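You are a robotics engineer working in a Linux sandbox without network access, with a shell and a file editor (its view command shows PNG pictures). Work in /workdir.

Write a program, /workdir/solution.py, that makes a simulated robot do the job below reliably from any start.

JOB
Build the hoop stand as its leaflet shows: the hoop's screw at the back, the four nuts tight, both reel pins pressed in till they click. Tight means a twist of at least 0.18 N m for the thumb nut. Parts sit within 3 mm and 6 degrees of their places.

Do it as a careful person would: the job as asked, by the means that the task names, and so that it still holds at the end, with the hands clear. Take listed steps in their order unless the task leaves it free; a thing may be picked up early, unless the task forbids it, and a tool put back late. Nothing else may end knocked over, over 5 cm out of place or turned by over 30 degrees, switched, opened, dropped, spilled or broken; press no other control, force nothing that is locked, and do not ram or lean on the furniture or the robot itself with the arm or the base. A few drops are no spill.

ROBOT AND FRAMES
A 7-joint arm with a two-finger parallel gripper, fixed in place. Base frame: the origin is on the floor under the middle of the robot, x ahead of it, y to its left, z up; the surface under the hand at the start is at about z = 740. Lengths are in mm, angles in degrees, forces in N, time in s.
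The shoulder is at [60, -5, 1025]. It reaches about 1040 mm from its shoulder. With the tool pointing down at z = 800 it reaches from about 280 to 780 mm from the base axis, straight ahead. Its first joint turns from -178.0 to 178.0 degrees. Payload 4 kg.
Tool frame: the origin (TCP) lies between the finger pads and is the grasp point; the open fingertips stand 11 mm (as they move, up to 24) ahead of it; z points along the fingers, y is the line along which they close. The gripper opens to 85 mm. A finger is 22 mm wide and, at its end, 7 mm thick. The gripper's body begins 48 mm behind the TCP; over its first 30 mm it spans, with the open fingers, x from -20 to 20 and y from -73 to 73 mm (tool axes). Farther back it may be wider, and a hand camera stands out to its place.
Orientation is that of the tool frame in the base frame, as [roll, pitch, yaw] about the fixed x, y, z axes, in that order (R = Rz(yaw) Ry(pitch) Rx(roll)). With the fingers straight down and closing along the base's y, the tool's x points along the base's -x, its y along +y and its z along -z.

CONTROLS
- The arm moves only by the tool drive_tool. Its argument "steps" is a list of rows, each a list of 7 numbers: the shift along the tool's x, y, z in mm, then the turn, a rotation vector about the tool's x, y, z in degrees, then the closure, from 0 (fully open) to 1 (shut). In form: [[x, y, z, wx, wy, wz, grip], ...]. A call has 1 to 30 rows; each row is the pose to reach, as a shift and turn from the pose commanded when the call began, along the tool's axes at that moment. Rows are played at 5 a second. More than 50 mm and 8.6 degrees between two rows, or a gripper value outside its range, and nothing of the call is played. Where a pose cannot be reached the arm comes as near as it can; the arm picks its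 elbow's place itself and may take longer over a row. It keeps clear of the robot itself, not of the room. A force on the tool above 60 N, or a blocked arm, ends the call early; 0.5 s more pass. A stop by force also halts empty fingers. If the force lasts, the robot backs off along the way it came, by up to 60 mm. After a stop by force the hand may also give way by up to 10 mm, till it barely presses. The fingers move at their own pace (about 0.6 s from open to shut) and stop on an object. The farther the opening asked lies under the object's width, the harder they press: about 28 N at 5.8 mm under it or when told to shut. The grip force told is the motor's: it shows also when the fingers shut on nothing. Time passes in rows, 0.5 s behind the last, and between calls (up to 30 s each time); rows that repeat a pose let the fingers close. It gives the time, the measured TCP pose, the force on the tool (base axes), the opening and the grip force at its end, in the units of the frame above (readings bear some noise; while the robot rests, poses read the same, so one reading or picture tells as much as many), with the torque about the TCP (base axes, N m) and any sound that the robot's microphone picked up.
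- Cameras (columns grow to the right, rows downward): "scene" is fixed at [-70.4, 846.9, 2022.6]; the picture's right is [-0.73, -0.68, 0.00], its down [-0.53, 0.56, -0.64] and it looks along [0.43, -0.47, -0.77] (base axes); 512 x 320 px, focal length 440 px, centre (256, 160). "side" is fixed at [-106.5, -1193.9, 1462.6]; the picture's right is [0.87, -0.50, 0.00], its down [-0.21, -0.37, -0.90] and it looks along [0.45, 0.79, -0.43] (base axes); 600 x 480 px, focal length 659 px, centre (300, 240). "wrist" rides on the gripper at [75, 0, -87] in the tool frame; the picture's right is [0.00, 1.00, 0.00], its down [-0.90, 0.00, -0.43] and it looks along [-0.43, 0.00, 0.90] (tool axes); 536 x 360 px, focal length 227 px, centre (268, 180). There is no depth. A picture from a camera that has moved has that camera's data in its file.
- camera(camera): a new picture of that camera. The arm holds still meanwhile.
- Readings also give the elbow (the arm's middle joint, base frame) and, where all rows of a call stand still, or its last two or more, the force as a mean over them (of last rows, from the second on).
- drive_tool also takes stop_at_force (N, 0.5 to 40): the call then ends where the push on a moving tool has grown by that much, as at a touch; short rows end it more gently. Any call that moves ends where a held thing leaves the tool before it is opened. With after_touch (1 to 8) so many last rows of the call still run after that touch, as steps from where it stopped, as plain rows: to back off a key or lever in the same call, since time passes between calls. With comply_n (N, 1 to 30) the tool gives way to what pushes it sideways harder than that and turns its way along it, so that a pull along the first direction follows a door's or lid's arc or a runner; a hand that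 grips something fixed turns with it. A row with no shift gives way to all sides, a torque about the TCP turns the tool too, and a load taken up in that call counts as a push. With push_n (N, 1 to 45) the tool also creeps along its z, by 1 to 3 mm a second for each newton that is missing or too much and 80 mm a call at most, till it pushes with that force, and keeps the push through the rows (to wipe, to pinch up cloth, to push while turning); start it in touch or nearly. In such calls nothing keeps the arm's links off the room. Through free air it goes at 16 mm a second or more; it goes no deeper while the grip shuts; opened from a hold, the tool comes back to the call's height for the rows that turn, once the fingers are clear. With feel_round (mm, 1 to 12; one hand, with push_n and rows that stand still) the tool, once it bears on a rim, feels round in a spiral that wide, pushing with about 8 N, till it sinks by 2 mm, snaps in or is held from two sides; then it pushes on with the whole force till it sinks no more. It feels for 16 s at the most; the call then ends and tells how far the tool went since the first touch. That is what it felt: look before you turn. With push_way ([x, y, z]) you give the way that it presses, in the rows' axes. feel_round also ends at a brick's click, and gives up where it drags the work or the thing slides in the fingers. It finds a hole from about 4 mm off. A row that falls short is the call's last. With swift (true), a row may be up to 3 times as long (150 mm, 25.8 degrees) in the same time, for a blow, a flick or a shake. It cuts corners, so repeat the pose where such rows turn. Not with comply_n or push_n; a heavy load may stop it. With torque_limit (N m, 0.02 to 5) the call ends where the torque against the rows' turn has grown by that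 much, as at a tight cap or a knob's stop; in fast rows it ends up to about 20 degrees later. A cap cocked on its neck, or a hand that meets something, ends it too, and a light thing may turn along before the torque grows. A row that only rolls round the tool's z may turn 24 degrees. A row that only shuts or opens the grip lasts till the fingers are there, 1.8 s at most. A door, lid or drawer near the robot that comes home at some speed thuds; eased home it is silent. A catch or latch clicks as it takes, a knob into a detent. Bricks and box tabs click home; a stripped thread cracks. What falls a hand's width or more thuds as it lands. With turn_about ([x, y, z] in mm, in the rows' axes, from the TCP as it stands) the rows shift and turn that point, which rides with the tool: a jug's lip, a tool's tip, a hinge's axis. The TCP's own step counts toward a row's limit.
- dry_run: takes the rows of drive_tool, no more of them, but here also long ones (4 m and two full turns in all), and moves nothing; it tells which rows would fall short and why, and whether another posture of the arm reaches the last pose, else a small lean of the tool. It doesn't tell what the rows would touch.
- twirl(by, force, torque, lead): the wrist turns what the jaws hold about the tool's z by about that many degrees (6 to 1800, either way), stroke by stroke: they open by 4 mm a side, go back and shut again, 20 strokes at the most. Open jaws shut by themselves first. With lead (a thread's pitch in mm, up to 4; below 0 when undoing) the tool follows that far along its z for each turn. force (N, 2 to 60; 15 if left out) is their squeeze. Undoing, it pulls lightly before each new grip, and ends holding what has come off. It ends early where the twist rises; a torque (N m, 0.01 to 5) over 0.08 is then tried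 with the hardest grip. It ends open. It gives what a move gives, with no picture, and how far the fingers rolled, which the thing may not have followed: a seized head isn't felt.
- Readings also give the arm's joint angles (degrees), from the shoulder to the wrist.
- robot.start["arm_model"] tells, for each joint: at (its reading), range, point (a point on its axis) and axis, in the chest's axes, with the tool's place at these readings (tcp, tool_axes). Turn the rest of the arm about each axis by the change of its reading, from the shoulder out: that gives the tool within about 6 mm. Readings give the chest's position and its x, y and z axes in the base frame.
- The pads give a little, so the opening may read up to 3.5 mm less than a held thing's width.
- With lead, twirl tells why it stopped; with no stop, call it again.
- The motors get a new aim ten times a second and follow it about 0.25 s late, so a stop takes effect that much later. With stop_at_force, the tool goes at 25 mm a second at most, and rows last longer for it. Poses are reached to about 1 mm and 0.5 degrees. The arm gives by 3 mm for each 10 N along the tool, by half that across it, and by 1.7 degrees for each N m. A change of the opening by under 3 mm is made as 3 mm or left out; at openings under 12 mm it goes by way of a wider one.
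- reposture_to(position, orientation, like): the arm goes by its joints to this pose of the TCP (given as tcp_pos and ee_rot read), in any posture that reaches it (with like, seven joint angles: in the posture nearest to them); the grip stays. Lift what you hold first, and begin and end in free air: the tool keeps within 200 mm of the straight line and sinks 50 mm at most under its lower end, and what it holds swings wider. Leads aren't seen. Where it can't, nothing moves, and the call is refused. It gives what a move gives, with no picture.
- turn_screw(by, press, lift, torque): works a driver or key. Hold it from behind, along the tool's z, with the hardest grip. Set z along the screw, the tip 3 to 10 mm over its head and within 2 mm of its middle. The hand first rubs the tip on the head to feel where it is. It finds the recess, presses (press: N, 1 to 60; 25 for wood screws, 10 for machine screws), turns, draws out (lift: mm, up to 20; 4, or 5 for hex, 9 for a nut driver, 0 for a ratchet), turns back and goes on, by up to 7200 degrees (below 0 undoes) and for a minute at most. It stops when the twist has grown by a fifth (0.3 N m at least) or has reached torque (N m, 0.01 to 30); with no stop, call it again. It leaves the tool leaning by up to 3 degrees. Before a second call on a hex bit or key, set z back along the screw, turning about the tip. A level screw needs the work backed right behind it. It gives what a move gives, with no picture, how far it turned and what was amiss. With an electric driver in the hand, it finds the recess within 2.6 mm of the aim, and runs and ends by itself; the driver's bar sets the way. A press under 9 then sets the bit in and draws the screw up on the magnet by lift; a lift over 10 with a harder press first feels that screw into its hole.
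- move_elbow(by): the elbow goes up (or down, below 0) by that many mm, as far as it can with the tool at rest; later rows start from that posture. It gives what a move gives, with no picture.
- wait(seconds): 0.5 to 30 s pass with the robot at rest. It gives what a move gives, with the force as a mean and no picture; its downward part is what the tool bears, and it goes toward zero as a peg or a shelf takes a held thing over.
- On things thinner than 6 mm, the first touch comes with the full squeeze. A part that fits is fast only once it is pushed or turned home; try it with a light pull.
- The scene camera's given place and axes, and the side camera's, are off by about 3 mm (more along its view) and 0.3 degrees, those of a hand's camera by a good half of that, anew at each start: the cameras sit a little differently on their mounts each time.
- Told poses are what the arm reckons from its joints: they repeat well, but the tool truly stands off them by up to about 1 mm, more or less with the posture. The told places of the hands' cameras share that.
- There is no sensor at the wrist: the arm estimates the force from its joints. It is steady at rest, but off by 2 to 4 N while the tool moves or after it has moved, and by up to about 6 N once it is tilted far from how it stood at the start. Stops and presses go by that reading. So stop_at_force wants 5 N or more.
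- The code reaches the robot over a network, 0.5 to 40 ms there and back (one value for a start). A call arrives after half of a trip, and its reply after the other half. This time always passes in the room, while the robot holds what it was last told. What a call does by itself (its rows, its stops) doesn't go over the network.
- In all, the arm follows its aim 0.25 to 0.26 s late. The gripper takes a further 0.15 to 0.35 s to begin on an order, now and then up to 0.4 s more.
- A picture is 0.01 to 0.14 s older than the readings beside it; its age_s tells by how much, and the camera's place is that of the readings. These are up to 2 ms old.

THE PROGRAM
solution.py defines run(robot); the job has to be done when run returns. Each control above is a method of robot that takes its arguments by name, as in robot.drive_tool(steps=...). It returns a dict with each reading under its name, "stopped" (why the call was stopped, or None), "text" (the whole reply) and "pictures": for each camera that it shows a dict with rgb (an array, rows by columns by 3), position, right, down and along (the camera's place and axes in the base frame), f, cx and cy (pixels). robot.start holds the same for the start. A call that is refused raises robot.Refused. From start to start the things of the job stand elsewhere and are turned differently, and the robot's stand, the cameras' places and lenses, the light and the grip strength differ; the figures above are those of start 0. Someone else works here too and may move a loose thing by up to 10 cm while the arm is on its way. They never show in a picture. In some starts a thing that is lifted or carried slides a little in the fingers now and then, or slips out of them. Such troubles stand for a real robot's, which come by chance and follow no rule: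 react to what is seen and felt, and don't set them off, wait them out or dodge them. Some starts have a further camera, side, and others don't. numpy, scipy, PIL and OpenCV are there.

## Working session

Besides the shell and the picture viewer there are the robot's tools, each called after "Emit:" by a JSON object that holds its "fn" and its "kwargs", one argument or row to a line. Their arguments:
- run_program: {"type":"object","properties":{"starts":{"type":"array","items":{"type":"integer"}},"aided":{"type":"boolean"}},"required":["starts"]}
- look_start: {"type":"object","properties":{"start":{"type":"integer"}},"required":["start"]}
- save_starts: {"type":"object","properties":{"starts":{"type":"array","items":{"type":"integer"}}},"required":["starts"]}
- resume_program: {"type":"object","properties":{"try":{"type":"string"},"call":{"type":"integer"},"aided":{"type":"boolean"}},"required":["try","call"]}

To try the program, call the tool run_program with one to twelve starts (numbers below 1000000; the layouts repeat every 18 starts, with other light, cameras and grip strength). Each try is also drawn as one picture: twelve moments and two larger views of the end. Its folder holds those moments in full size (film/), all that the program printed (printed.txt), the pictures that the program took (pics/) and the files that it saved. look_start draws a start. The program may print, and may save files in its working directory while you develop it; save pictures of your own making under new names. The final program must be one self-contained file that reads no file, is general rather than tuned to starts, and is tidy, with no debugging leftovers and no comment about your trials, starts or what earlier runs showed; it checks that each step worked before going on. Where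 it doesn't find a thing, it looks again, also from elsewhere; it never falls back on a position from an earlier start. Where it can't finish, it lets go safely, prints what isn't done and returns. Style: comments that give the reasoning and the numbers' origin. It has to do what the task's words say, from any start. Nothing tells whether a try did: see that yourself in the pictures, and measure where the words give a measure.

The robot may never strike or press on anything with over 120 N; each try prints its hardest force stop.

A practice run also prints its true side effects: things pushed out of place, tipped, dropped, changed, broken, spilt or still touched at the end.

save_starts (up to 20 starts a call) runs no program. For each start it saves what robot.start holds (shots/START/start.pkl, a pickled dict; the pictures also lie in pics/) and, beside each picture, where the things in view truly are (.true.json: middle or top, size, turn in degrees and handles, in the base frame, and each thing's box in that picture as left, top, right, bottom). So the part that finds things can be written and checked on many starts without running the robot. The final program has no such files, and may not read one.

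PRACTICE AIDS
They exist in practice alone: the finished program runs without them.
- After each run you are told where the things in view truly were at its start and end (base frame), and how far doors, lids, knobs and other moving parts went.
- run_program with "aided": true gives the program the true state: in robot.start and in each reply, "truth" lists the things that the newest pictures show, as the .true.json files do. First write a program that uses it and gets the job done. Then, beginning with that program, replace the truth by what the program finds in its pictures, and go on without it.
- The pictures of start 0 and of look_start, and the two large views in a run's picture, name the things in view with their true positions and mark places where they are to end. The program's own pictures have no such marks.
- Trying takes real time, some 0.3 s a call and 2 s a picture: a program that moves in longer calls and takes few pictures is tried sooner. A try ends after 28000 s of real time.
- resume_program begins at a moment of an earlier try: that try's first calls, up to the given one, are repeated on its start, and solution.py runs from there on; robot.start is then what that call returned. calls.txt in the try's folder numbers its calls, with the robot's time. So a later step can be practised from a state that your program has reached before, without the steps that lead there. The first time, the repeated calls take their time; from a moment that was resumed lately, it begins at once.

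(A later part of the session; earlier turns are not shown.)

```bash
cd /workdir && cat src/e_arm.py src/f_plan.py
```

```text
# ---------------------------------------------------------------- the arm

CAMERA = np.array([75.0, 0.0, -87.0])  # the hand camera's place in the tool frame
WRIST = 310.0                          # from the TCP back to the wrist's pitch joint


def tool(place, yaw, tilt=0.0):
    """The tool pointing down with its camera side toward yaw, the fingers leaning that way by tilt."""
    side = heading(yaw)
    return Pose(place, np.column_stack([side, np.cross(-UP, side), -UP]) @ rot([0, tilt, 0]))


def viewpoint(eye, yaw, tilt):
    """The tool's pose that brings the hand camera to `eye`."""
    return tool(eye, yaw, tilt) @ Pose(-CAMERA)


class Chain:
    """The arm's joints, for telling what it can reach with its elbow straight up."""

    def __init__(self, start):
        model, chest = start["arm_model"], np.array(start["chest position"])
        self.at, self.range = np.array(model["at"]), np.array(model["range"])
        self.points = np.array(model["point"]) + chest
        self.axes = np.array([axis / np.linalg.norm(axis) for axis in model["axis"]])
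        self.tool = Pose(model["tcp"] + chest, Rotation.from_matrix(np.array(model["tool_axes"]).T).as_matrix())
        self.foot = self.points[0] * [1, 1, 0]

    def polar(self, pose, near=0.0):
        """Azimuth, radius, height, lean (two numbers) and roll; the roll is about the last joint's angle."""
        azimuth = bearing(pose.p - self.foot)
        R = rot(-azimuth * UP) @ pose.R
        axis = np.cross(-UP, R[:, 2])
        lean = axis / (np.linalg.norm(axis) + 1e-9) * (180 - pose.lean)
        roll = near + wrap(bearing((rot(-lean) @ R)[:, 0]) - near)
        return np.array([azimuth, apart(pose.p, self.foot), pose.p[2], lean[0], lean[1], roll])

    def pose(self, polar):
        azimuth, radius, height, lean_x, lean_y, roll = polar
        return (Pose(self.foot + heading(azimuth) * radius + height * UP, rot(azimuth * UP) @ rot([lean_x, lean_y, 0]))
                @ tool(np.zeros(3), roll))

    def between(self, corners):
        """Poses along a line through polar corners, at most 20 mm and 4 degrees apart."""
        poses = [self.pose(corners[0])]
        for start, end in zip(corners, corners[1:]):
            turn, out, up, lean_x, lean_y, roll = np.abs(end - start)
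            length = np.linalg.norm([np.radians(turn) * max(start[1], end[1]), out, up])
            count = int(np.ceil(max(length / 20, (turn + roll + np.hypot(lean_x, lean_y)) / 4)))
            poses += [self.pose(start + (end - start) * k / count) for k in range(1, count + 1)]
        return poses

    def forward(self, angles):
        link, points, axes = Pose(np.zeros(3)), [], []
        for point, axis, turn in zip(self.points, self.axes, angles - self.at):
            points.append(link(point))
            axes.append(link.R @ axis)
            R = rot(axis * turn)
            link = link @ Pose(point - R @ point, R)
        return link @ self.tool, np.array(points), np.array(axes)

    def solve(self, pose):
        """Joint angles for this pose with the third joint near 0 and the elbow not quite straight, or None."""
        wrist = pose([0, 0, -WRIST])
        if not 215 < apart(wrist, self.foot) < 735:
            return None
        azimuth = bearing(wrist - self.foot)
        angles = np.array([azimuth, 40, 0, 80, 0, 60, wrap(bearing(pose.R[:, 1]) + 90 - azimuth)])
        low, high = self.range[:, 0] + 3, self.range[:, 1] - 3
        low[3] = 14
        for _ in range(40):
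            now, points, axes = self.forward(angles)
            error = np.r_[(pose.p - now.p) / 300, np.radians(rotvec(pose.R @ now.R.T))]
            slopes = np.vstack([np.cross(axes, now.p - points).T / 300, axes.T, 0.03 * np.eye(7)[2]])
            wanted = np.r_[error, -0.03 * np.radians(angles[2])]
            step = np.degrees(np.linalg.solve(slopes.T @ slopes + 1e-4 * np.eye(7), slopes.T @ wanted))
            moved = np.clip(angles + step * min(1, 20 / (np.abs(step).max() + 1e-9)), low, high) - angles
            angles += moved
            if np.abs(moved).max() < 0.05:
                break
        return angles if np.linalg.norm(error) < 0.004 else None

    def reaches(self, pose, rise=0.0):
        """Whether the arm reaches this pose and those up to `rise` above it, with room to spare in the last joint."""
        solutions = (self.solve(pose.shifted(z * UP)) for z in sorted({0.0, rise / 2, rise}))
        return all(angles is not None and abs(angles[6]) < 160 for angles in solutions)


class Arm:
    """The robot's controls in terms of base-frame poses. `span` is the width of what the jaws hold."""

    def __init__(self, robot):
        self.robot, self.chain = robot, Chain(robot.start)
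        self.closure, self.span, self.sounds = 0.0, None, ""
        self.read(robot.start)

    def read(self, reply):
        self.pose = Pose(reply["tcp_pos"], Rotation.from_euler("xyz", reply["ee_rot"], degrees=True).as_matrix())
        self.joints, self.width = np.array(reply["joint angles"]), reply["grip_width"]
        self.stopped = reply.get("stopped") or ""
        self.twist = -reply["moment"][2]  #DEV
        self.sounds += str(reply.get("heard") or "")

    def call(self, control, **arguments):
        try:
            reply = getattr(self.robot, control)(**arguments)
        except self.robot.Refused as refusal:
            raise Trouble(f"{control} was refused: {refusal}")
        self.read(reply)
        trace(control, arguments, reply)  #DEV
        if self.span and self.width < self.span - 3:
            self.span = None
            raise Trouble("the part slipped out of the fingers")
        return reply

    def view(self):
        """A picture of the hand camera; the pause is longer than a picture's age."""
        self.call("wait", seconds=0.5)
        picture = self.robot.camera(camera="wrist")["pictures"]["wrist"]
        PICTURES[0] += 1; CALLS[0] += 1  #DEV
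        return View(picture, self.width, holding=bool(self.span))

    def drive(self, poses, **options):
        """Plays these poses as rows, 20 to a call so that no call turns by half a turn. False if stopped."""
        for first in range(0, len(poses), 20):
            rows = [[*self.pose.step_to(pose).tolist(), self.closure] for pose in poses[first:first + 20]]
            self.call("drive_tool", steps=rows, **options)
            if self.stopped:
                return False
        return True

    def line(self, goal, stride=40.0, **options):
        whole = self.pose.step_to(goal)
        count = int(np.ceil(max(np.linalg.norm(whole[:3]) / stride, np.linalg.norm(whole[3:]) / 7.5, 1)))
        return self.drive([self.pose.stepped(whole * k / count) for k in range(1, count + 1)], **options)

    def reposture(self, goal):
        """Goes to the goal by the joints, so that the elbow ends straight up."""
        self.call("reposture_to", position=goal.p.tolist(), like=self.chain.solve(goal).tolist(),
                  orientation=Rotation.from_matrix(goal.R).as_euler("xyz", degrees=True).tolist())

    def roll(self, by, stride=16.0, lead=0.0):
        """Turns the tool about its z, clockwise as seen along it, and ahead by `lead` for each turn."""
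        turns = np.linspace(0, by, int(abs(by) / stride + 0.99) + 1)[1:].tolist()
        if turns:
            self.call("drive_tool", steps=[[0, 0, lead * turn / 360, 0, 0, turn, self.closure] for turn in turns])

    def roll_to(self, angle):
        """Rolls until the last joint stands at about this angle."""
        self.roll(self.chain.polar(self.pose, self.joints[6])[5] - angle)

    def lift(self, by):
        return self.line(self.pose.shifted(by * UP))

    def settle(self, goal, tolerance=0.3):
        """Nudges the tool to the goal. The joints stick and then overshoot, so small errors are taken by 0.6."""
        for _ in range(8):
            distance, angle = self.pose.gap(goal)
            if apart(self.pose.p, goal.p) < tolerance and distance < tolerance + 0.7 and angle < 0.7:
                break
            self.line(self.pose.stepped(self.pose.step_to(goal) * (0.6 if distance < 1.5 and angle < 1.5 else 1.0)))

    def sink(self, goal, force, stride=4.0):
        """Goes down to the goal until the push has grown by `force`. Returns how far above the goal it ended."""
        self.line(goal, stride, stop_at_force=force)
        return self.pose.p[2] - goal.p[2]

    def press(self, goal, force, stride=4.0):
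        """Like sink, but aims deeper by what the arm gives (0.3 mm a newton), so that the force is reached."""
        depth = 2 + 0.35 * force
        return self.sink(goal.shifted(-depth * UP), force, stride) - depth

    def jaws(self, opening):
        if opening:
            self.span = None
        self.closure = float(np.clip(1 - opening / 85, 0, 1))
        self.call("drive_tool", steps=[[0.0] * 6 + [self.closure]])


# ---------------------------------------------------------------- planning

TIGHT_SPOT = 1.5  # the crowding of a hand that has 2.5 mm to spare


def tip_ahead(opening):
    """How far the fingertips stand ahead of the TCP: they swing on 57 mm links, 11 when open, 25 when shut."""
    return np.sqrt(57.15 ** 2 - (opening / 2 - 5) ** 2) - 32.1


def box_points(spacing, *sides):
    axes = [np.linspace(low, high, int(np.ceil((high - low) / spacing)) + 1) for low, high in sides]
    grid = np.stack(np.meshgrid(*axes), -1).reshape(-1, 3)
    return grid[((grid == grid.min(0)) | (grid == grid.max(0))).any(1)]


@functools.lru_cache(None)
def hand_points(opening):
    """Points on the hand in the tool frame: fingertip, finger, knuckle; palm, body and camera (6 mm oversize)."""
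    tip, pad = tip_ahead(opening), opening / 2
    finger = np.vstack([box_points(5.5, (-11, 11), (pad, pad + 7), (tip - 8, tip)),
                        box_points(7, (-11, 11), (pad, pad + 14), (tip - 45, tip - 8)),
                        box_points(10, (-20, 20), (max(pad, 10), pad + 32), (-48, tip - 45))])
    return np.vstack([finger, finger * [1, -1, 1],
                      box_points(10, (-20, 20), (-55, 55), (-78, -48)),
                      box_points(16, (-61, 51), (-51, 51), (-300, -72)),
                      box_points(14, (39, 106), (-51, 51), (-126, -74))])


def crowding(world, pose, opening, skip=None):
    """The cost of bringing the hand straight down to this pose: 0 in free air, infinite if it would touch.

    Heights are known better than places, so what lies just under the fingertips costs little.
    """
    points = pose(hand_points(round(opening)))
    if points[:, 2].min() < TABLE + 1:
        return np.inf
    cost = 0.0
    for distance in world.distances(np.vstack([points + z * UP for z in (0, 5, 35)]), skip):
        if distance.min() < 1.2:
            return np.inf
        cost += 4 * np.exp(-distance[len(points):].min() / 2.5)
    return cost


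def cheapest(options, price):
    """The (cost, result) of the best option. Options are (least cost, item); price(item) gives (more cost, result)."""
    best = (np.inf, None)
    for least, item in sorted(options, key=lambda option: option[0]):
        if least > best[0] - 0.3:
            break
        more, result = price(item)
        if least + more < best[0]:
            best = (least + more, result)
    return best


class Seat:
    """A part's place in the base's frame, `depth` under the height at which it may first touch.

    Within `slack` of its place the part is past every edge on which it could catch.
    """

    def __init__(self, kind, at, z, depth, slack, force=6.0):
        self.kind, self.pose, self.depth, self.slack, self.force = kind, Pose([*at, z]), depth, slack, force
        self.part, self.done, self.turned = None, False, 0.0


class Grip:
    """The pads' middles (10 behind the tips) `aside` of a part's `spot`, with no finger corner under `floor`."""

    def __init__(self, part, spot, yaw, tilt, width, floor, aside):
        point, lean = part(spot) + aside * heading(yaw), np.radians(abs(tilt))
        rise = max(floor - (point[2] - 10 * np.cos(lean) - 11 * np.sin(lean)), 0)
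        self.pose = tool(point + rise * UP, yaw, tilt) @ Pose([0, 0, 10 - tip_ahead(width)])
        self.part, self.width, self.tilt, self.opening, self.crowding = part, width, tilt, None, None
        self.hold = self.pose.inverse() @ part
        self.slant = 180 - self.hold.lean  # the tool's lean when the part stands upright
        # Over the table the hand can lean by 55, or by 42 with its camera underneath. That decides
        # whether it can set the part on its foot (0), only on its side (1), or only on its head (2).
        self.stage = int(self.slant > (55 if self.hold.R[0, 2] > 0 else 42)) + int(self.slant > 132)


# Grips on a lying pin as (place along it, width, turn from its foot, tilt). With the fingers leaning
# toward the foot it can go straight into its hole; the others serve to lay it down elsewhere.
PIN_GRIPS = ([(place, 6, 0, tilt) for place in (38, 45) for tilt in (55, 50, 62)]
             + [(place, width, turn, 0) for place, width in ((36, 6), (48, 6), (60, 6), (15, 18), (8, 18))
                for turn in (0, 180)]
             + [(35, 70, turn, 0) for turn in (90, -90)] + [(15, 18, turn, 25) for turn in (0, 180)])
TILTS = (0, 10, -10, 20, -20, 25, 32, 40, 50, 60)


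def grips(kind, pose, fine=False):
    """The ways to grip a part that stands or lies like this; if fine, many more, also off the pads' middles."""
    width, height, floor = kind.grip
    asides = (0, 6, -6) if fine and not kind.wall else (0,)
    if not pose.lying:
        spots = [(0 * UP, yaw) for yaw in range(0, 360, 5 if fine else 15)]
        if kind.wall:
            spots = [(kind.wall[0] * heading(way), pose.yaw + way + side) for way in kind.wall[1] for side in (90, -90)]
        if kind is BLOCK:
            spots = [(x * heading(0), pose.yaw + side) for x in (0, 18, -18, 34, -34) for side in (0, 180)]
        ground = pose(kind.middle)[2] - kind.height / 2
        return [Grip(pose, spot + height * UP, yaw, tilt, width, ground + floor, aside)
                for spot, yaw in spots for tilt in TILTS for aside in asides]
    ground = pose.p[2] - kind.lying.p[2]
    ways = [pose] + [pose @ kind.inverted] * kind.reversible
    choices = PIN_GRIPS if kind is PIN else (
        [(max(height, 15), width, 0, tilt) for tilt in (50, 60)]
        + [(share * kind.height, width, turn, tilt) for share in (0.5, 0.2, 0.8) for turn in (0, 180) for tilt in (0, 20, 35)]
        + [(kind.height / 2, kind.height, turn, tilt) for turn in (90, -90) for tilt in (0, 20, 35)])
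    if fine:
        choices = [(*spot, tilt) for spot in sorted({choice[:3] for choice in choices}) for tilt in TILTS + (-32,)]
    return [Grip(way, place * UP, bearing(-way.R[:, 2]) + turn, tilt, span, ground + 1.5, aside)
            for way in ways for place, span, turn, tilt in choices for aside in asides]


class Planner:
    """Chooses grips, turns, resting places and routes that the arm reaches and that leave room round the hand."""

    def __init__(self, arm, world):
        self.arm, self.chain, self.world = arm, arm.chain, world

    def strain(self, pose):
        """A small cost that keeps the last joint near its middle."""
        return 0.003 * abs(self.chain.polar(pose)[5])

    def price(self, pose, opening, rise, skip=None):
        return crowding(self.world, pose, opening, skip) if self.chain.reaches(pose, rise) else np.inf

    def seating(self, thing, grip, seat):
        """Cost and pose, in the base's frame, of the best turn in which to bring the part to its seat."""
        def price(place):
            pose = self.world.base.pose @ place @ grip.hold.inverse()
            return self.price(pose, grip.width + 10, seat.depth + 75, thing), place

        places = [seat.pose @ Pose.flat(0, 0, 0, turn) for turn in range(0, 360, thing.kind.period or 15)]
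        return cheapest([(self.strain(self.world.base.pose @ place @ grip.hold.inverse()), place) for place in places], price)

    def grip(self, thing, seat=None, steady=False):
        """The best grip for bringing a thing to its seat, or without a seat the best upright one; None if there is none.

        A grip costs 2.5 for each further grip that it calls for. With steady, the hand would rather not turn.
        """
        def detour(grip):
            if seat is None or grip.slant <= thing.kind.tilt:
                return 0.0
            return 2.5 if thing.kind is PIN else 2.5 * (1 + grip.stage)

        def least_cost(grip):
            cost = 0.012 * abs(grip.tilt) + self.strain(grip.pose) + detour(grip)
            cost += 1.5 * sum(np.less(grip.pose.gap(failure), (6, 20)).all() for failure in thing.failures)
            return cost + (0.7 if steady and self.arm.pose.gap(grip.pose)[1] > 7 else 0.0)

        def price(grip):
            if crowding(self.world, grip.pose, grip.width + 8) == np.inf or not self.chain.reaches(grip.pose, 120):
                return np.inf, None
            grip.crowding, grip.opening = min((crowding(self.world, grip.pose, opening), opening)
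                                              for opening in (min(grip.width + 20, 85), grip.width + 13, grip.width + 8))
            if grip.crowding < np.inf:  # nor may the jaws catch anything else as they shut
                grip.crowding = max(grip.crowding, crowding(self.world, grip.pose, grip.width, thing))
            if seat and grip.crowding < np.inf and not detour(grip):
                return grip.crowding + min(self.seating(thing, grip, seat)[0], 2.5), grip
            return grip.crowding, grip

        def best(fine):
            choices = [grip for grip in grips(thing.kind, thing.pose, fine) if seat or grip.tilt == 0]
            return cheapest([(least_cost(grip), grip) for grip in choices], price)[1]

        return best(False) or best(True)

    def hindrance(self, thing, seat):
        """A loose neighbour without which the thing could be gripped with ease, and a grip on that neighbour."""
        world = self.world
        loose = [other for other in world.things if other.kind.grip and other is not thing and other.place is None and not other.lost]
        for other in sorted(loose, key=lambda other: other.kind.distance(other.pose.inverse()(thing.middle)))[:3]:
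            world.things.remove(other)
            grip = self.grip(thing, seat)
            world.things.append(other)
            if grip and grip.crowding < TIGHT_SPOT and self.grip(other):
                return other, self.grip(other)
        return None, None

    def lookout(self, grip):
        """The grip's pose drawn back along the fingers, which brings the part to the picture's middle."""
        poses = [grip.pose @ Pose([0, 0, -back]) for back in (65, 90, 120, 160)]
        return next((pose for pose in poses if self.price(pose, grip.opening, 60) < 0.5), grip.pose.shifted(80 * UP))

    def resting_place(self, thing, grip):
        """A pose on free table for the held part, from which it can be gripped better."""
        world, kind = self.world, thing.kind
        if kind is BLOCK:  # it is no part of the stand, and has to stay within 50 of its place
            poses = [grip.part.shifted(30 * heading(way)) for way in range(0, 360, 20)]
            return max((pose for pose in poses if self.price(pose @ grip.hold.inverse(), grip.width + 12, 60, thing) < 1), default=None,
                       key=lambda pose: min((near.min() for near in world.distances(pose(kind.solids[0].rim + 5 * UP), thing)), default=99))
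        stage = 1 if kind is PIN else grip.stage
        if stage == 1:  # the side on which the hand is comes uppermost
            rest = kind.lying @ Pose.flat(0, 0, 0, -bearing(-grip.hold.R[2]))
        else:
            rest = kind.inverted if stage else Pose(0 * UP)
        inland = cv2.distanceTransform(world.table, cv2.DIST_L2, 3)[::8, ::8] * STEP
        rows, columns = np.nonzero(inland > kind.size + 40)
        spots = np.c_[world.corner + 8 * STEP * np.c_[columns, rows], 0 * rows]
        room = np.min(list(world.distances(spots + (TABLE + 5) * UP, thing)), 0) - kind.size
        options = []
        for spot, free in zip(spots, room):
            azimuth, radius = bearing(spot - self.chain.foot), apart(spot, self.chain.foot)
            if free > 12 and 330 < radius < 680:
                cost = 2 * np.exp(-free / 20) + apart(spot, thing.pose.p) / 150 + abs(radius - 550) / 200
                options.append((cost, (spot, azimuth)))

        def price(option):
            spot, azimuth = option
            turns = range(-90, 91, 30) if stage == 1 else range(0, 360, 30)
            poses = [Pose.flat(*spot[:2], TABLE, azimuth + turn) @ rest for turn in turns]
            return cheapest([(self.strain(pose @ grip.hold.inverse()), pose) for pose in poses], price_turn)

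        def price_turn(pose):
            # A leaning hand's fingertips may meet the table a few mm before the part does.
            cost = self.price((pose @ grip.hold.inverse()).shifted(5 * UP), grip.width + 12, 120, thing)
            if stage and cost < np.inf:
                follow = next(way for way in grips(kind, pose) if way.tilt == 50)
                cost += self.price(follow.pose, follow.width + 13, 120, thing)
            return cost, pose

        return cheapest(sorted(options, key=lambda option: option[0])[:150], price)[1]

    def route(self, goal, held=None, hold=None):
        """The middle part of the way to the goal: round the arm's foot, as low as leaves 18 mm over everything.

        Where the leaflet is in the way, or the arm can't lift so far out, the hand is drawn in toward the robot.
        """
        def corners_over(polar, level, limit):
            z = max(polar[2], level)
            return [np.r_[polar[:2], z if polar[1] <= limit else min(z, polar[2] + 60), polar[3:]],
                    np.r_[polar[0], min(polar[1], limit), z, polar[3:]]]

        chain, angles = self.chain, self.chain.solve(goal)
        if angles is None:
            raise Trouble("a pose is out of reach")
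        start, end = chain.polar(self.arm.pose, self.arm.joints[6]), chain.polar(goal, angles[6])
        points = hand_points(round(self.arm.width))[::2]
        if held:
            points = np.vstack([points, hold(held.kind.points)])
        ways = sorted(itertools.product(np.arange(min(start[2], end[2]), 1150, 20), (1000, 660, 580, 480, 380)),
                      key=lambda way: way[0] - way[1] / 4)
        for margin, way in itertools.product((18, 6), ways):
            corners = corners_over(start, *way) + corners_over(end, *way)[::-1]
            poses = chain.between(corners)
            swept = np.vstack([pose(points) for pose in poses])
            if (swept[:, 2].min() > TABLE + margin
                    and all(distance.min() > margin for distance in self.world.distances(swept, held))
                    and all(chain.solve(chain.pose(np.r_[corner[:5], 0])) is not None
                            for corner in corners if not np.array_equal(corner, start))):
                return poses
        raise Trouble("there is no free way to a pose")
```

```bash
cd /workdir && sed -n 1,270p src/g_job.py
```

```text
# ---------------------------------------------------------------- the job

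# A nut (pitch 1) meets the clamp ring after some 2050 to 2160 degrees. Up to RUN_DOWN it turns freely and
# may be spun fast; on a tight nut a fast stroke would fling the stand about.
RUN_DOWN, HOME = 1920, 2160
STROKE = 240  # what the last joint has to spare to both sides of its middle, with the elbow still well up


def seats():
    """The leaflet's steps. Heights over the table: base 22, pillars 77, seat ring 86, hoop 102, rods 123.

    A nut sinks 6 onto its stud before the thread takes it; a pin's stub is 10 long and tight in its hole.
    """
    return ([Seat(PILLAR, rod, 22, 101, 15) for rod in RODS]
            + [Seat(SEAT, MIDDLE, 77, 46, 15), Seat(HOOP, MIDDLE, 86, 6, 2.2), Seat(CLAMP, MIDDLE, 102, 21, 6)]
            + [Seat(NUT, rod, 117, 6, 2.2) for rod in RODS]
            + [Seat(PIN, hole, 12, 10, 7, force=12) for hole in (BACK_HOLE, MIDDLE_HOLE)]
            + [Seat(GREEN, MIDDLE_HOLE, 32, 50, 12), Seat(PURPLE, BACK_HOLE, 32, 50, 12), Seat(CUSHION, RECESS, 12, 10, 5)])


class Job:
    """The steps of the work. While a part is `held`, `hold` is its latest measured pose in the tool frame."""

    def __init__(self, robot):
        self.arm, self.seats, self.scene = Arm(robot), seats(), View(robot.start["pictures"]["scene"])
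        self.world = self.planner = self.front = self.held = self.grip = self.hold = None
        self.moved_aside = []

    # -------- moving and looking

    def travel(self, goal):
        """Straight up, over, and straight down to the goal."""
        arm = self.arm
        poses = self.planner.route(goal, self.held, self.hold)
        note('travel', goal.p, 'top', max(pose.p[2] for pose in poses))  #DEV
        free = arm.pose.gap(poses[0])[0] < 1 or arm.line(poses[0])
        if abs(arm.joints[2]) > 30:  # the elbow has sagged to one side
            arm.call("move_elbow", by=200)
        free = free and arm.drive(poses[:0:-2][::-1])
        if free and arm.pose.gap(poses[-1])[0] > 8:
            arm.call("move_elbow", by=200)
            free = arm.line(poses[-1])
        if not free or arm.pose.gap(poses[-1])[0] > 8 or (poses[-1].gap(goal)[0] > 1 and not arm.line(goal)):
            raise Trouble("the arm did not get to its pose")

    def look(self, target=None):
        view = self.world.adopt(self.arm.view())
        note('look', PICTURES[0], self.arm.pose.p)  #DEV
        if self.held:
            self.held.pose = self.arm.pose @ self.hold
        snapshot(self)  #DEV
        self.world.review(view, target, self.held, leaning=self.arm.pose.lean < 150)
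        return view

    def views_from(self, poses):
        views = []
        for pose in poses:
            if self.planner.price(pose, 85, 0) < 0.1:
                self.travel(pose)
                views.append(self.arm.view())
        return views

    def sweep(self):
        """Pictures of the whole table, from two arcs that pass over the leaflet."""
        arcs = ((440, 1180, 10, (55, 20, -20, -55)), (700, 1200, 20, (-50, -17, 17, 50)))
        return self.views_from(
            viewpoint(self.arm.chain.foot + radius * heading(self.front + turn) + height * UP, self.front + turn, tilt)
            for radius, height, tilt, turns in arcs for turn in turns)

    def circle(self, place):
        """Closer pictures of one place, with the hand turned four ways."""
        foot = self.arm.chain.foot
        azimuth = bearing(place - foot)
        eye = foot + np.clip(apart(place, foot), 380, 680) * heading(azimuth)
        return self.views_from(viewpoint(eye + height * UP, azimuth + turn, tilt)
                               for turn, height, tilt in ((0, 1080, 20), (120, 1030, 0), (40, 1000, -10), (-120, 1030, 0)))

    def outlook(self):
        """A pose high over the table's near side, clear of everything on it."""
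        return viewpoint(self.arm.chain.foot + 440 * heading(self.front) + 1180 * UP, self.front, 10)

    def straighten(self):
        """Brings the elbow straight up, whatever the arm's posture. If that is refused, the posture has to do."""
        self.arm.lift(max(1090 - self.arm.pose.p[2], 0))
        with contextlib.suppress(Trouble):
            self.arm.reposture(self.outlook())

    def survey(self):
        """Finds the table in the scene camera's picture and all else with the hand camera."""
        self.planner = Planner(self.arm, World([self.scene]))
        self.front = bearing(self.planner.world.centre - self.arm.chain.foot[:2])
        self.arm.jaws(85)
        self.straighten()
        views = self.sweep()
        self.world = self.planner.world = world = World(views)
        world.search(views, [BASE, LEAFLET])
        if not world.all(BASE):
            raise Trouble("the stand's base is not in sight")
        close = [world.adopt(view) for view in self.circle(world.base.pose.p)]
        if not world.calibrate(close):
            raise Trouble("the stand's base could not be measured")
        world.search([world.adopt(view) for view in views + close])

    def find(self, kind):
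        """The loose things of a kind, nearest first. If none is known, looks where one was, then everywhere."""
        def loose():
            return [thing for thing in world.all(kind) if not thing.lost and thing.place is None]

        world = self.world
        places = [thing.pose.p for thing in world.all(kind) if thing.lost][:1]
        corners = [self.arm.chain.foot + radius * heading(self.front + turn) for turn in (45, 0, -45) for radius in (380, 680)]
        for place in places + [None] + corners:
            if loose():
                break
            self.arm.jaws(85)
            views = [world.adopt(view) for view in (self.sweep() if place is None else self.circle(place))]
            note('find', kind.name, place, PICTURES[0])  #DEV
            for view in views:
                world.notice_losses(view)
            world.search(views)
        if not loose():
            raise Impasse(f"a {kind.name} is not to be found")
        return sorted(loose(), key=lambda thing: apart(thing.pose.p, self.arm.chain.foot))

    # -------- taking and putting down

    def approach(self, thing, grip, seat=None):
        """Brings the open jaws round a thing after a close look at it; returns the grip as it is then."""
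        arm = self.arm
        for _ in range(4):
            arm.jaws(grip.opening)
            self.travel(self.planner.lookout(grip))
            self.look(thing)
            if thing.lost:
                raise Trouble(f"the {thing.kind.name} is not where it was")
            planned, grip = grip, self.planner.grip(thing, seat, steady=True)
            if grip is None:
                raise Trouble(f"there is no room to grip the {thing.kind.name}")
            note('grip', thing.kind.name, thing.pose, grip.pose.p, 'yaw', bearing(grip.pose.R[:, 1]) + 90, 'tilt', grip.tilt, 'w', grip.width, grip.opening, 'slant', grip.slant)  #DEV
            if np.less(planned.pose.gap(grip.pose), (15, 25)).all():
                break
        if grip.opening != planned.opening:
            arm.jaws(grip.opening)
        hover = grip.pose.shifted(45 * UP)
        if not np.less(arm.pose.gap(hover), (25, 8)).all():
            self.travel(hover)
        arm.settle(hover, 1.0)
        # The force estimate drifts in motion, so only a second stop is taken as a touch.
        if arm.sink(grip.pose, 7) > 2 and arm.sink(grip.pose, 7) > 2:
            thing.failures.append(grip.pose)
            arm.lift(45)
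            raise Trouble(f"the fingers met something beside the {thing.kind.name}")
        arm.settle(grip.pose, 0.4 if thing.place else 0.8)
        return grip

    def take(self, thing, grip, seat=None):
        arm = self.arm
        grip = self.approach(thing, grip, seat)
        arm.jaws(0)
        if not -4.5 < arm.width - grip.width < 4:
            thing.failures.append(grip.pose)
            if arm.width < 1.5:
                thing.lost = True
                self.world.mirages.append(thing.middle)
            self.let_go(grip.opening)
            raise Trouble(f"the jaws did not shut on the {thing.kind.name}")
        # The jaws centre the part between them; the tool's other errors stay.
        grip.hold = grip.hold.shifted(-grip.pose.inverse()(arm.pose.p) * [1, 0, 1])
        self.held, self.grip, self.hold, arm.span = thing, grip, grip.hold, arm.width
        thing.place = None

    def let_go(self, opening):
        self.arm.jaws(min(opening, 85))
        self.held = None
        self.arm.lift(75)

    def gauge(self, view):
        """Measures the held part in the fingers: as it was gripped, unless only a slide between the pads fits."""
        tcp, kind = self.arm.pose, self.held.kind
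        # Flat pads let a part slide along them and swing about the tool's y. A ring's curved wall may also twist.
        roll, twist, twists = (1.0, 1.5, (0, 10, -10)) if kind.wall else (0.2, 0.2, (0,))
        pads = tcp @ Pose([0, 0, tip_ahead(self.arm.width) - 10])

        def fit(pose, leeway, windows):
            return fit_edges([view], kind, pose, leeway, windows, pads, lenient=True)

        firm = fit(tcp @ self.grip.hold, [1.0, 0.7, 0.3, 0.2, 0.7, twist], (4, 2.5, 1.5, 1.5))
        note('  gauge', kind.name, 'firm', firm.share, firm.count, (tcp @ self.grip.hold).step_to(firm.pose))  #DEV
        if firm.share < 0.5:
            poses = [pads.stepped([0, 0, down, 0, swing, turn]) @ pads.inverse() @ firm.pose
                     for down in (0, 5) for swing in (0, 10, -10, 20, -20) for turn in twists]
            for _ in range(3 if kind.wall else 1):  # a fit from far off gets only part of the way
                fits = sorted((fit(pose, [4, 0.7, 6, roll, 8, 3 * twist], (10, 6, 3, 1.5, 1.5)) for pose in poses),
                              key=lambda way: -way.count)
                slid, poses = fits[0], [way.pose for way in fits[:3]]
            note('  slid', slid.share, slid.count, pads.step_to(slid.pose @ (tcp @ self.grip.hold).inverse() @ pads))  #DEV
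            if slid.share > 0.45 and slid.count > 1.5 * firm.count + 3:
                self.grip.hold = self.hold = tcp.inverse() @ slid.pose
                return
        if firm.share > 0.3:
            self.hold = tcp.inverse() @ firm.pose

    def aim(self, place, height):
        """Brings the held part `height` over place(), by pictures. Returns the tool's pose with the part there."""
        goal = place() @ self.hold.inverse()
        for _ in range(4):
            high = goal.shifted((height + 14) * UP)
            if not np.less(self.arm.pose.gap(high), (20, 12)).all():
                self.travel(high)
            else:
                self.arm.settle(high, 1.0)
            self.gauge(self.look())
            before, goal = goal, place() @ self.hold.inverse()
            if np.less(before.gap(goal), (2.5, 2.5)).all():
                break
        self.arm.settle(goal.shifted(height * UP))
        return goal

    def put_down(self):
        """Sets the held part on free table, or failing that back where it was taken."""
        thing, grip = self.held, self.grip
        pose = self.planner.resting_place(thing, grip)
        if pose is None:
            pose = grip.part
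            thing.failures.append(grip.pose)
        note('put down', thing.kind.name, pose)  #DEV
        self.arm.press(self.aim(lambda: pose, 10), 5, stride=3)
        thing.pose = pose
        self.let_go(grip.width + 12)

    # -------- building in

    def feel_in(self, seat, goal, pitch, probes):
        """Lowers the part. Where it catches at the mouth, it tries the points of a sunflower spiral in turn.

        Once threaded it can only catch on a shoulder, as under a rod's stud. Rubbing to and fro both
        ways then takes its bore over the middle, where it drops in.
        """
        arm, force = self.arm, seat.force
        for probe in range(1, probes + 1):
            left = arm.press(Pose([*arm.pose.p[:2], goal.p[2]], goal.R), force)
            note('  probe', left, (arm.pose.p - goal.p)[:2])  #DEV
            if left < seat.slack:
                return True
            if left < seat.depth - 6:
                force, pressed = 12, Pose(arm.pose.p - 2 * UP, goal.R)
                arm.drive([pressed.shifted(by * heading(40 * probe + way))
                           for way in (0, 90) for by in (0.7, 1.4, 2, 1, 0, -1, -2, -1.3, -0.6, 0)])
            else:
                arm.lift(3)
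                aside = goal.p + pitch * np.sqrt(probe) * heading(137.5 * probe)
                arm.settle(Pose([*aside[:2], arm.pose.p[2]], goal.R), 0.35)
        arm.line(goal.shifted((seat.depth + 12) * UP))
        return False

    def insert(self, seat, place):
        thing, arm = self.held, self.arm
        arm.sounds = ""
        for pitch, probes in ((0.55, 9), (0.75, 16)):
            goal = self.aim(lambda: self.world.base.pose @ place, seat.depth + 6)
            if self.world.base.lost:
                raise Trouble("the stand's base is not where it was")
            if self.feel_in(seat, goal, pitch, probes):
                break
        else:
            raise Trouble(f"the {thing.kind.name} would not go in")
        if thing.kind is PIN:  # it clicks at about 15 N
            left = arm.press(Pose([*arm.pose.p[:2], goal.p[2]], goal.R), 24, stride=2)
```

```bash
cd /workdir && sed -n 271,500p src/g_job.py
```

```text
            note('  pressed', left, arm.sounds)  #DEV
            place = place if "snap" in arm.sounds else place.shifted(max(left, 0) * UP)
        seat.part, seat.done = thing, thing.kind is not NUT and (thing.kind is not PIN or "snap" in arm.sounds)
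        thing.place, thing.pose = place, self.world.base.pose @ place
        self.let_go(self.grip.width + 10)

    def choose(self, seat):
        """A part for this seat and a grip on it. If all lie in tight spots, a neighbour is moved aside first."""
        things = self.find(seat.kind)
        plans = [(thing, self.planner.grip(thing, seat)) for thing in things]
        plans = sorted(((thing, grip) for thing, grip in plans if grip), key=lambda plan: plan[1].crowding > TIGHT_SPOT)
        if not plans or plans[0][1].crowding > TIGHT_SPOT:
            other, grip = self.planner.hindrance(things[0], seat)
            if other and other not in self.moved_aside:
                note('ASIDE', other.kind.name)  #DEV
                self.take(other, grip)
                self.moved_aside.append(other)
                self.put_down()
                return self.choose(seat)
        if not plans:
            things[0].lost = True  # so that it is looked at again from close by
            raise Trouble(f"there is no room to grip a {seat.kind.name}")
        return plans[0]

    def fill(self, seat):
        """Fetches a part and builds it in. One that can't be gripped as its seat needs is first set down elsewhere."""
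        if seat.part:
            return self.confirm(seat)
        self.find(BASE)
        thing, grip = self.choose(seat)
        for _ in range(3):
            self.take(thing, grip, seat)
            place = self.planner.seating(thing, self.grip, seat)[1] if self.grip.slant <= seat.kind.tilt else None
            if place:
                self.insert(seat, place)
                return self.confirm(seat)
            self.put_down()
            grip = self.planner.grip(thing, seat)
            if grip is None:
                break
        raise Trouble(f"no grip on the {seat.kind.name} suits its place")

    def confirm(self, seat):
        """Checks in pictures that the part sits in its place; if not, it counts as loose again.

        Most parts have too little play to sit askew. The hoop may, so it gets pictures from all round.
        """
        thing, kind = seat.part, seat.kind

        def measure(views, turns):
            return max((fit_edges(views, kind, thing.pose @ Pose.flat(0, 0, 0, turn), [1.5, 1.5, 1.5, 1, 1, 4],
                                  (6, 3, 1.5, 1.5), lenient=True) for turn in turns), key=lambda way: way.count)

        fit = measure([self.look()], [0])
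        note('CONFIRM', kind.name, fit.share, fit.count, thing.pose.step_to(fit.pose))  #DEV
        if fit.share < 0.35 or kind is HOOP:
            views = [self.world.adopt(view) for view in self.circle(thing.pose.p)]
            fit = measure(views, (0, 10, -10, 20, -20) if kind is HOOP else [0])
            note('CONFIRM2', kind.name, fit.share, fit.count, thing.pose.step_to(fit.pose))  #DEV
        askew = kind is HOOP and abs(wrap(fit.pose.yaw - self.world.base.pose.yaw)) > 3.5
        if fit.share < 0.25 or askew:
            seat.part, seat.done, thing.place = None, False, None
            thing.pose, thing.lost = Pose.flat(*thing.pose.p, fit.pose.yaw), fit.share < 0.25
            raise Trouble(f"the {kind.name} does not sit in its place")

    def reach_for(self, seat):
        """Brings the open jaws, upright, round a part that is built in."""
        self.find(BASE)
        seat.part.lost = False
        grip = self.planner.grip(seat.part)
        if grip is None:
            raise Trouble(f"there is no room to grip the {seat.kind.name}")
        return self.approach(seat.part, grip)

    def regrip(self):
        """Takes a new grip on a nut, so that a STROKE is left to turn."""
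        arm = self.arm
        arm.jaws(33)
        arm.roll_to(STROKE / 2)
        arm.jaws(0)
        if abs(arm.width - NUT.grip[0]) > 3:
            self.let_go(45)
            raise Trouble("the jaws did not shut on the thumb nut")

    def turn(self, seat, by, stride):
        """Turns the gripped nut and follows it down its thread."""
        down = (min(seat.turned + by, HOME) - min(seat.turned, HOME)) / 360
        seat.turned += by
        seat.part.place = seat.part.place.shifted(-down * UP)
        seat.part.pose = seat.part.pose.shifted(-down * UP)
        self.arm.roll(by, stride, lead=down * 360 / by)

    def leave_nut(self):
        self.arm.jaws(37)
        self.arm.lift(20)
        self.arm.roll_to(0)
        self.arm.lift(55)

    def run_down(self, seat):
        """Spins a nut down to just over the clamp ring. What a stop leaves undone is done slowly later."""
        self.reach_for(seat)
        while seat.turned < RUN_DOWN:
            self.regrip()
            self.turn(seat, STROKE, 16)
            if self.arm.stopped:
                break
        self.leave_nut()

    def turn_till_slip(self, seat):
        """One slow stroke, which ends early when the pads have slipped over two of the nut's twelve knurls.

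        At the full squeeze that takes 0.25 N m or more, against the 0.18 asked for. The wrist's own
        torque reading is too noisy to tell, but the opening rises and falls with each knurl that
        passes, and stays as it is while the nut follows. Returns about how far the nut followed.
        """
        self.regrip()
        widths = [self.arm.width]
        twists = []  #DEV
        while 5 * len(widths) <= STROKE and not seat.done:
            self.turn(seat, 5, 5)
            widths.append(self.arm.width)
            twists.append(round(self.arm.twist, 2))  #DEV
            ways = np.sign(np.diff(widths))
            seat.done = np.count_nonzero(np.diff(ways[ways != 0])) >= 3
        note('RIPPLE', seat.turned, widths, 'twist', twists)  #DEV
        return 5 * max(len(widths) - 1 - 14 * seat.done, 0)  # the two knurls take up to 14 steps

    def make_tight(self, seat):
        """Turns a nut until it is tight. Returns whether it gave by more than a knurl."""
        self.reach_for(seat)
        seat.done, followed = False, 0
        while seat.turned < HOME:
            self.regrip()
            self.turn(seat, min(HOME - seat.turned, STROKE), 6)
        while not seat.done and followed < 1440:
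            followed += self.turn_till_slip(seat)
        self.leave_nut()
        note('SCREW', seat.turned, seat.done, followed)  #DEV
        if not seat.done:
            raise Impasse("a thumb nut turns and turns without getting tight")
        return followed > 30

    def tighten(self, nuts):
        """Goes round the nuts crosswise. One that gives may ease the others, so these are then tried again."""
        settled = 0
        for seat in nuts * 4:
            fresh = not seat.done
            gave = self.persist(self.make_tight, seat)
            settled = 1 if fresh or gave else settled + 1
            if settled == len(nuts):
                return
        raise Impasse("the thumb nuts do not stay tight")

    def click(self, seat):
        """Presses a pin that has not clicked yet again, harder and with the hand upright."""
        grip = self.reach_for(seat)
        self.arm.jaws(0)
        self.arm.sounds = ""
        self.arm.press(grip.pose.shifted(-10 * UP), 34, stride=2)
        seat.done = "snap" in self.arm.sounds
        seat.part.place = seat.pose
        self.let_go(grip.opening)

    # -------- the whole

    def recover(self):
        """Empties the hand after a mishap. A part that slipped out is no longer an obstacle where it hung."""
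        if self.held and self.arm.span:
            self.arm.call("wait", seconds=1.0)
            self.put_down()
        elif self.held:
            self.held.pose, self.held.lost, self.held = Pose(self.arm.pose.p * [1, 1, 0]), True, None
        if self.world and abs(self.arm.joints[2]) > 80:  # from here move_elbow would go the wrong way round
            self.arm.jaws(45)
            self.straighten()

    def persist(self, step, *arguments):
        """Does a step, and after a mishap does it again."""
        for _ in range(8):
            try:
                self.recover()
                return step(*arguments)
            except Trouble as trouble:
                print(f"Trying again: {trouble}.")
                note('TROUBLE', trouble)  #DEV
        raise Impasse("the same step keeps failing")

    def build(self):
        self.persist(self.survey)
        nuts = [seat for seat in self.seats if seat.kind is NUT]
        for index, seat in enumerate(self.seats):
            if index in SKIP: continue  #DEV
            note('STEP', index, seat.kind.name, 'call', CALLS[0])  #DEV
            self.persist(self.fill, seat)
            if seat.kind is NUT:
                if 'twirl' in SKIP: seat.done = True; continue  #DEV
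                # A nut tightened alone would tip the clamp ring, so all four are run down first.
                self.persist(self.run_down, seat)
                if seat is nuts[-1]:
                    self.tighten(nuts[::-1])
            elif not seat.done:
                self.persist(self.click, seat)

    def withdraw(self):
        """Sets down what is held and takes the hand clear."""
        try:
            self.recover()
        except Trouble:
            if self.arm.span:  # lower it straight down until it rests on something
                self.arm.press(self.arm.pose.shifted((TABLE - self.arm.pose.p[2]) * UP), 6)
                self.let_go(self.grip.width + 12)
        if self.world:
            self.travel(self.outlook())


def run(robot):
    LOG[0] = open('log.txt', 'w')  #DEV
    job = Job(robot)
    try:
        job.build()
    except Impasse as impasse:
        print(f"Stopped: {impasse}.")
    try:
        job.withdraw()
    except (Trouble, Impasse) as trouble:
        print(f"The hand could not be taken clear: {trouble}.")
    undone = [seat.kind.name for seat in job.seats if not seat.done]
    print("Not done: " + ", ".join(undone) + "." if undone else "The hoop stand is built.")
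    note('END', CALLS[0]); pickle.dump(SNAPS, open('snaps.pkl', 'wb'))  #DEV
```

```bash
cd /workdir && cat ed.py && cat mock.py && cat pins3.py && cat hy2.py && cat lk.py && cat st.sh
```

```text
def sub(f,*pairs):
    s=open(f).read()
    for a,b in zip(pairs[::2],pairs[1::2]):
        assert s.count(a)==1,(f,a,s.count(a)); s=s.replace(a,b)
    open(f,'w').write(s)
def cut(f,a,b,new):
    s=open(f).read(); i=s.index(a); j=s.index(b,i) if b else len(s); open(f,'w').write(s[:i]+new+s[j:])
from dev import *
import sys
class Refused(Exception): pass
class Mock:
    Refused=Refused
    def __init__(s,l):
        s.start=pickle.load(open(f'shots/{l}/start.pkl','rb')); s.ch=Chain(s.start)
        s.pose=Pose(s.start['tcp_pos'],Rotation.from_euler('xyz',s.start['ee_rot'],degrees=True).as_matrix()); s.w=85; s.t=0; s.j7=s.start['joint angles'][6]; s.job=None; s.turn={}
    def reply(s,stopped=None,**kw):
        s.j7=s.ch.polar(s.pose,s.j7)[5]
        return dict(time=s.t,tcp_pos=np.round(s.pose.p,1).tolist(),ee_rot=Rotation.from_matrix(s.pose.R).as_euler('xyz',degrees=True).round(1).tolist(),wrist_force=0,moment=[0,0,0],grip_width=s.w,stopped=stopped,**{'joint angles':[0]*6+[round(s.j7)]},**kw)
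    def drive_tool(s,steps,stop_at_force=None):
        p0=s.pose; heard=None
        for r in steps:
            P=p0.stepped(np.array(r[:6])); d,a=s.pose.gap(P); assert d<=50 and a<=(24 if r[3]==r[4]==0 else 8.6),(d,a); s.pose=P; s.t+=.2
            s.j7=s.ch.polar(s.pose,s.j7)[5]
            if abs(s.j7)>176: print('j7!',s.j7)
        s.t+=.5
        if stop_at_force and s.job.held: s.pose=s.pose.shifted((2+.35*stop_at_force)*UP); heard='snap'
        g=steps[-1][6]
        if g<1: s.w=85*(1-g)
        elif not s.job.held:
            s.w=LAST[0].width; k=tuple(np.round(s.pose.p[:2]/20)); t=s.turn[k]=s.turn.get(k,0)+steps[-1][5]
            if t>2200: s.w=round(25.2*np.cos(np.radians(wrap(t,30))),1)
        return s.reply(heard=heard)
    def wait(s,seconds): s.t+=seconds; return s.reply()
    def twirl(s,by,lead,torque):
        k=tuple(np.round(s.pose.p[:2]/20)); t=s.turn.get(k,0); d=min(by,2050-t); s.turn[k]=t+d; s.t+=d/13+10
        return s.reply('the torque asked for' if d<by else None,**{'fingers rolled':d})
    def reposture_to(s,**k): return s.reply()
LAST=[None]
def go(l):
    r=Mock(l); job=r.job=Job(r); D=pickle.load(open(f'v/world{l}.pkl','rb')); K={k.name:k for k in KINDS}
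    W=World.__new__(World); W.corner,W.size,W.table=D[-1]; W.mirages=[]; W.things=[Thing(K[n],Pose(p,R)) for n,p,R in D[:-1]]
    job.world=W; job.planner=Planner(job.arm,W); job.front=bearing(W.centre-job.arm.chain.foot[:2])
    job.survey=lambda:None; job.look=lambda t=None:None; job.gauge=job.confirm=lambda v:None
    ap=job.approach; out=[]
    def approach(thing,grip,seat=None):
        g=LAST[0]=ap(thing,grip,seat)
        c=crowding(W,g.pose,g.opening)
        if thing.place is None and (g.tilt>10 or c>.5 or g.slant>12 or not seat): out.append('%s t%d s%d w%d o%d c%.1f'%(thing.kind.name.split()[0 if thing.kind is not PIN else 1],g.tilt,g.slant,g.width,g.opening,c))
        return g
    job.approach=approach; pd=job.put_down
    def put_down(): out.append('PARK'); pd()
    job.put_down=put_down; t0=time.time()
    try: job.build(); job.withdraw()
    except Impasse as e: print('IMPASSE',e)
    print(l,'%.0fs robot, %.0fs cpu'%(r.t,time.time()-t0),'; '.join(out),flush=True)
if __name__=='__main__':
    L=[int(a) for a in sys.argv[1:]]; LOG[0]=open('/tmp/mock%d.log'%L[0],'w')
    for l in L: go(l)
def mk(l):
    r=Mock(l); job=r.job=Job(r); D=pickle.load(open(f'v/world{l}.pkl','rb')); K={k.name:k for k in KINDS}
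    W=World.__new__(World); W.corner,W.size,W.table=D[-1]; W.things=[Thing(K[n],Pose(p,R)) for n,p,R in D[:-1]]
    return W,Planner(job.arm,W)
from lk import *
import re,sys
LOG[0]=None; OUT=[]; DATA=[]
for run in sorted(sum([glob.glob('runs/%s_*'%a) for a in sys.argv[1:]],[])):
    SS=pickle.load(open(run+'/snaps.pkl','rb')); step=-1
    for l in open(run+'/log.txt'):
        w=l.split()
        if len(w)<3: continue
        nums=lambda s:np.array([float(x) for x in re.findall(r'-?[\d.]+',s)])
        if w[1]=='STEP':
            step=int(w[2]); pr=[]
            if step==11: n0=n
        if w[1]=='look': n=int(w[2])
        if step not in (11,12): continue
        if w[1]=='gauge': g=nums(l.split('firm')[1])
        if w[1]=='probe':
            if not pr: first=(n,g)
            pr.append(nums(l.split('probe')[1]))
        if w[1]=='pressed' and 'snap' in l:
            S=SS[n]; R=S['tcp'][1]
            if -R[2,2]>.9: print(run[-3:],step,'upright',len(pr)); continue
            f=R[:2,2]/np.linalg.norm(R[:2,2]); s=np.array([-f[1],f[0]])
            base=lambda n:[Pose(p,R) for k,p,R,_,_ in SS[n]['things'] if k=='base'][0]
            H=np.r_[(BACK_HOLE,MIDDLE_HOLE)[step-11],22]; d=(base(n+1)(H)-base(n0+1)(H))[:2]
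            print(run[-3:],step,'n%2d'%len(pr),'found f,s %5.1f %5.1f'%(pr[-1][1:]@f,pr[-1][1:]@s),' first %5.1f %5.1f'%(pr[0][1:]@f,pr[0][1:]@s),'left %.1f..%.1f in %.1f'%(pr[0][0],pr[max(len(pr)-2,0)][0],pr[-1][0]),' baseshift %5.1f %5.1f'%(d@f,d@s),'gauge',g[2:5].round(1),'%.2f'%g[0],'dir %.0f'%wrap(bearing(f)-base(n).yaw),n)
from hy import *
SCREW=np.vstack([so.rim+9*UP-0.3*(so.rim-so.at) for so in HOOP.solids[3:]])
def est(views,pose):
    turns=np.arange(-30,30.1,.5)
    pts=np.array([(pose@Pose.flat(0,0,0,t))(SCREW) for t in turns])
    sh=np.mean([sample(v.colour('brass')*v.clear,v.project(pts)).mean(1) for v in views],0)
    sm=cv2.GaussianBlur(sh[None],(0,0),3)[0]
    b=sm.argmax(); return turns[b],sm[b],sm[np.abs(turns-turns[b])>6].max()
for s,k,vs,P in CASES:
    out=[]
    for V in ([vs[:1]] if k=='pick' else [vs[:1],vs[1:]]):
        t,a,b=est(V,P); f=fit_edges(V,HOOP,P@Pose.flat(0,0,0,t),[1.5,1.5,0,0,0,1.5],(3,2,1.5),lenient=True)
        out+=['| %5.1f %.2f %.2f -> %5.1f'%(t,a,b,wrap(f.pose.yaw-P.yaw))]
    print(s,k,*out)
# lk.py run n n n : pictures with model overlay
import sys
from dev import *
def state(run,n):
    S=pickle.load(open(run+'/snaps.pkl','rb'))[n]; K={k.name:k for k in KINDS}
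    f=sorted(glob.glob(run+'/pics/*_wrist.json'),key=lambda x:int(os.path.basename(x).split('_')[0])); f=[x for x in f if not os.path.basename(x).startswith('000')][n-1]
    v=View(pic(run,int(os.path.basename(f).split('_')[0])),S['w'],bool(S['held'])); v.camera=v.told.stepped(S['mount']); v.sort_colours(S['mat'])
    return v,S,[(K[k],Pose(p,R)) for k,p,R,lost,placed in S['things']]
if __name__=='__main__':
    ims=[]
    for a in sys.argv[1:]:
        if not a.isdigit(): run=glob.glob('runs/'+a)[0]; continue
        v,S,T=state(run,int(a)); T=[(k,p) for k,p in T if k is not LEAFLET and np.linalg.norm(p.p-v.camera.p)<330]
        im=draw(v,T,sc=1.5,lenient=True); cv2.putText(im,a,(5,20),0,.7,(255,255,0),2); ims.append(im)
    tile(ims,2)
#!/bin/bash
# st.sh runprefix : compact per-try statistics
for d in runs/$1_start*; do python - $d <<'P'
import sys,re
d=sys.argv[1]; out=[]; 
for l in open(d+'/log.txt'):
    w=l.split()
    if len(w)<2: continue
    if w[1]=='STEP': out.append('|'+w[2]+':')
    elif w[1]=='probe': out[-1]+='.'
    elif w[1]=='put': out[-1]+='P'
    elif w[1]=='ASIDE': out[-1]+='A'
    elif w[1]=='lost': out[-1]+='L'
    elif w[1]=='find': out[-1]+='F'
    elif w[1]=='TROUBLE' and out: out[-1]+='T'
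    elif w[1]=='SCREW': out[-1]+='(%d%s)'%(float(w[2]),'t' if w[3]=='True' else '')
print(d.split('start')[1],''.join(out))
P
done
```

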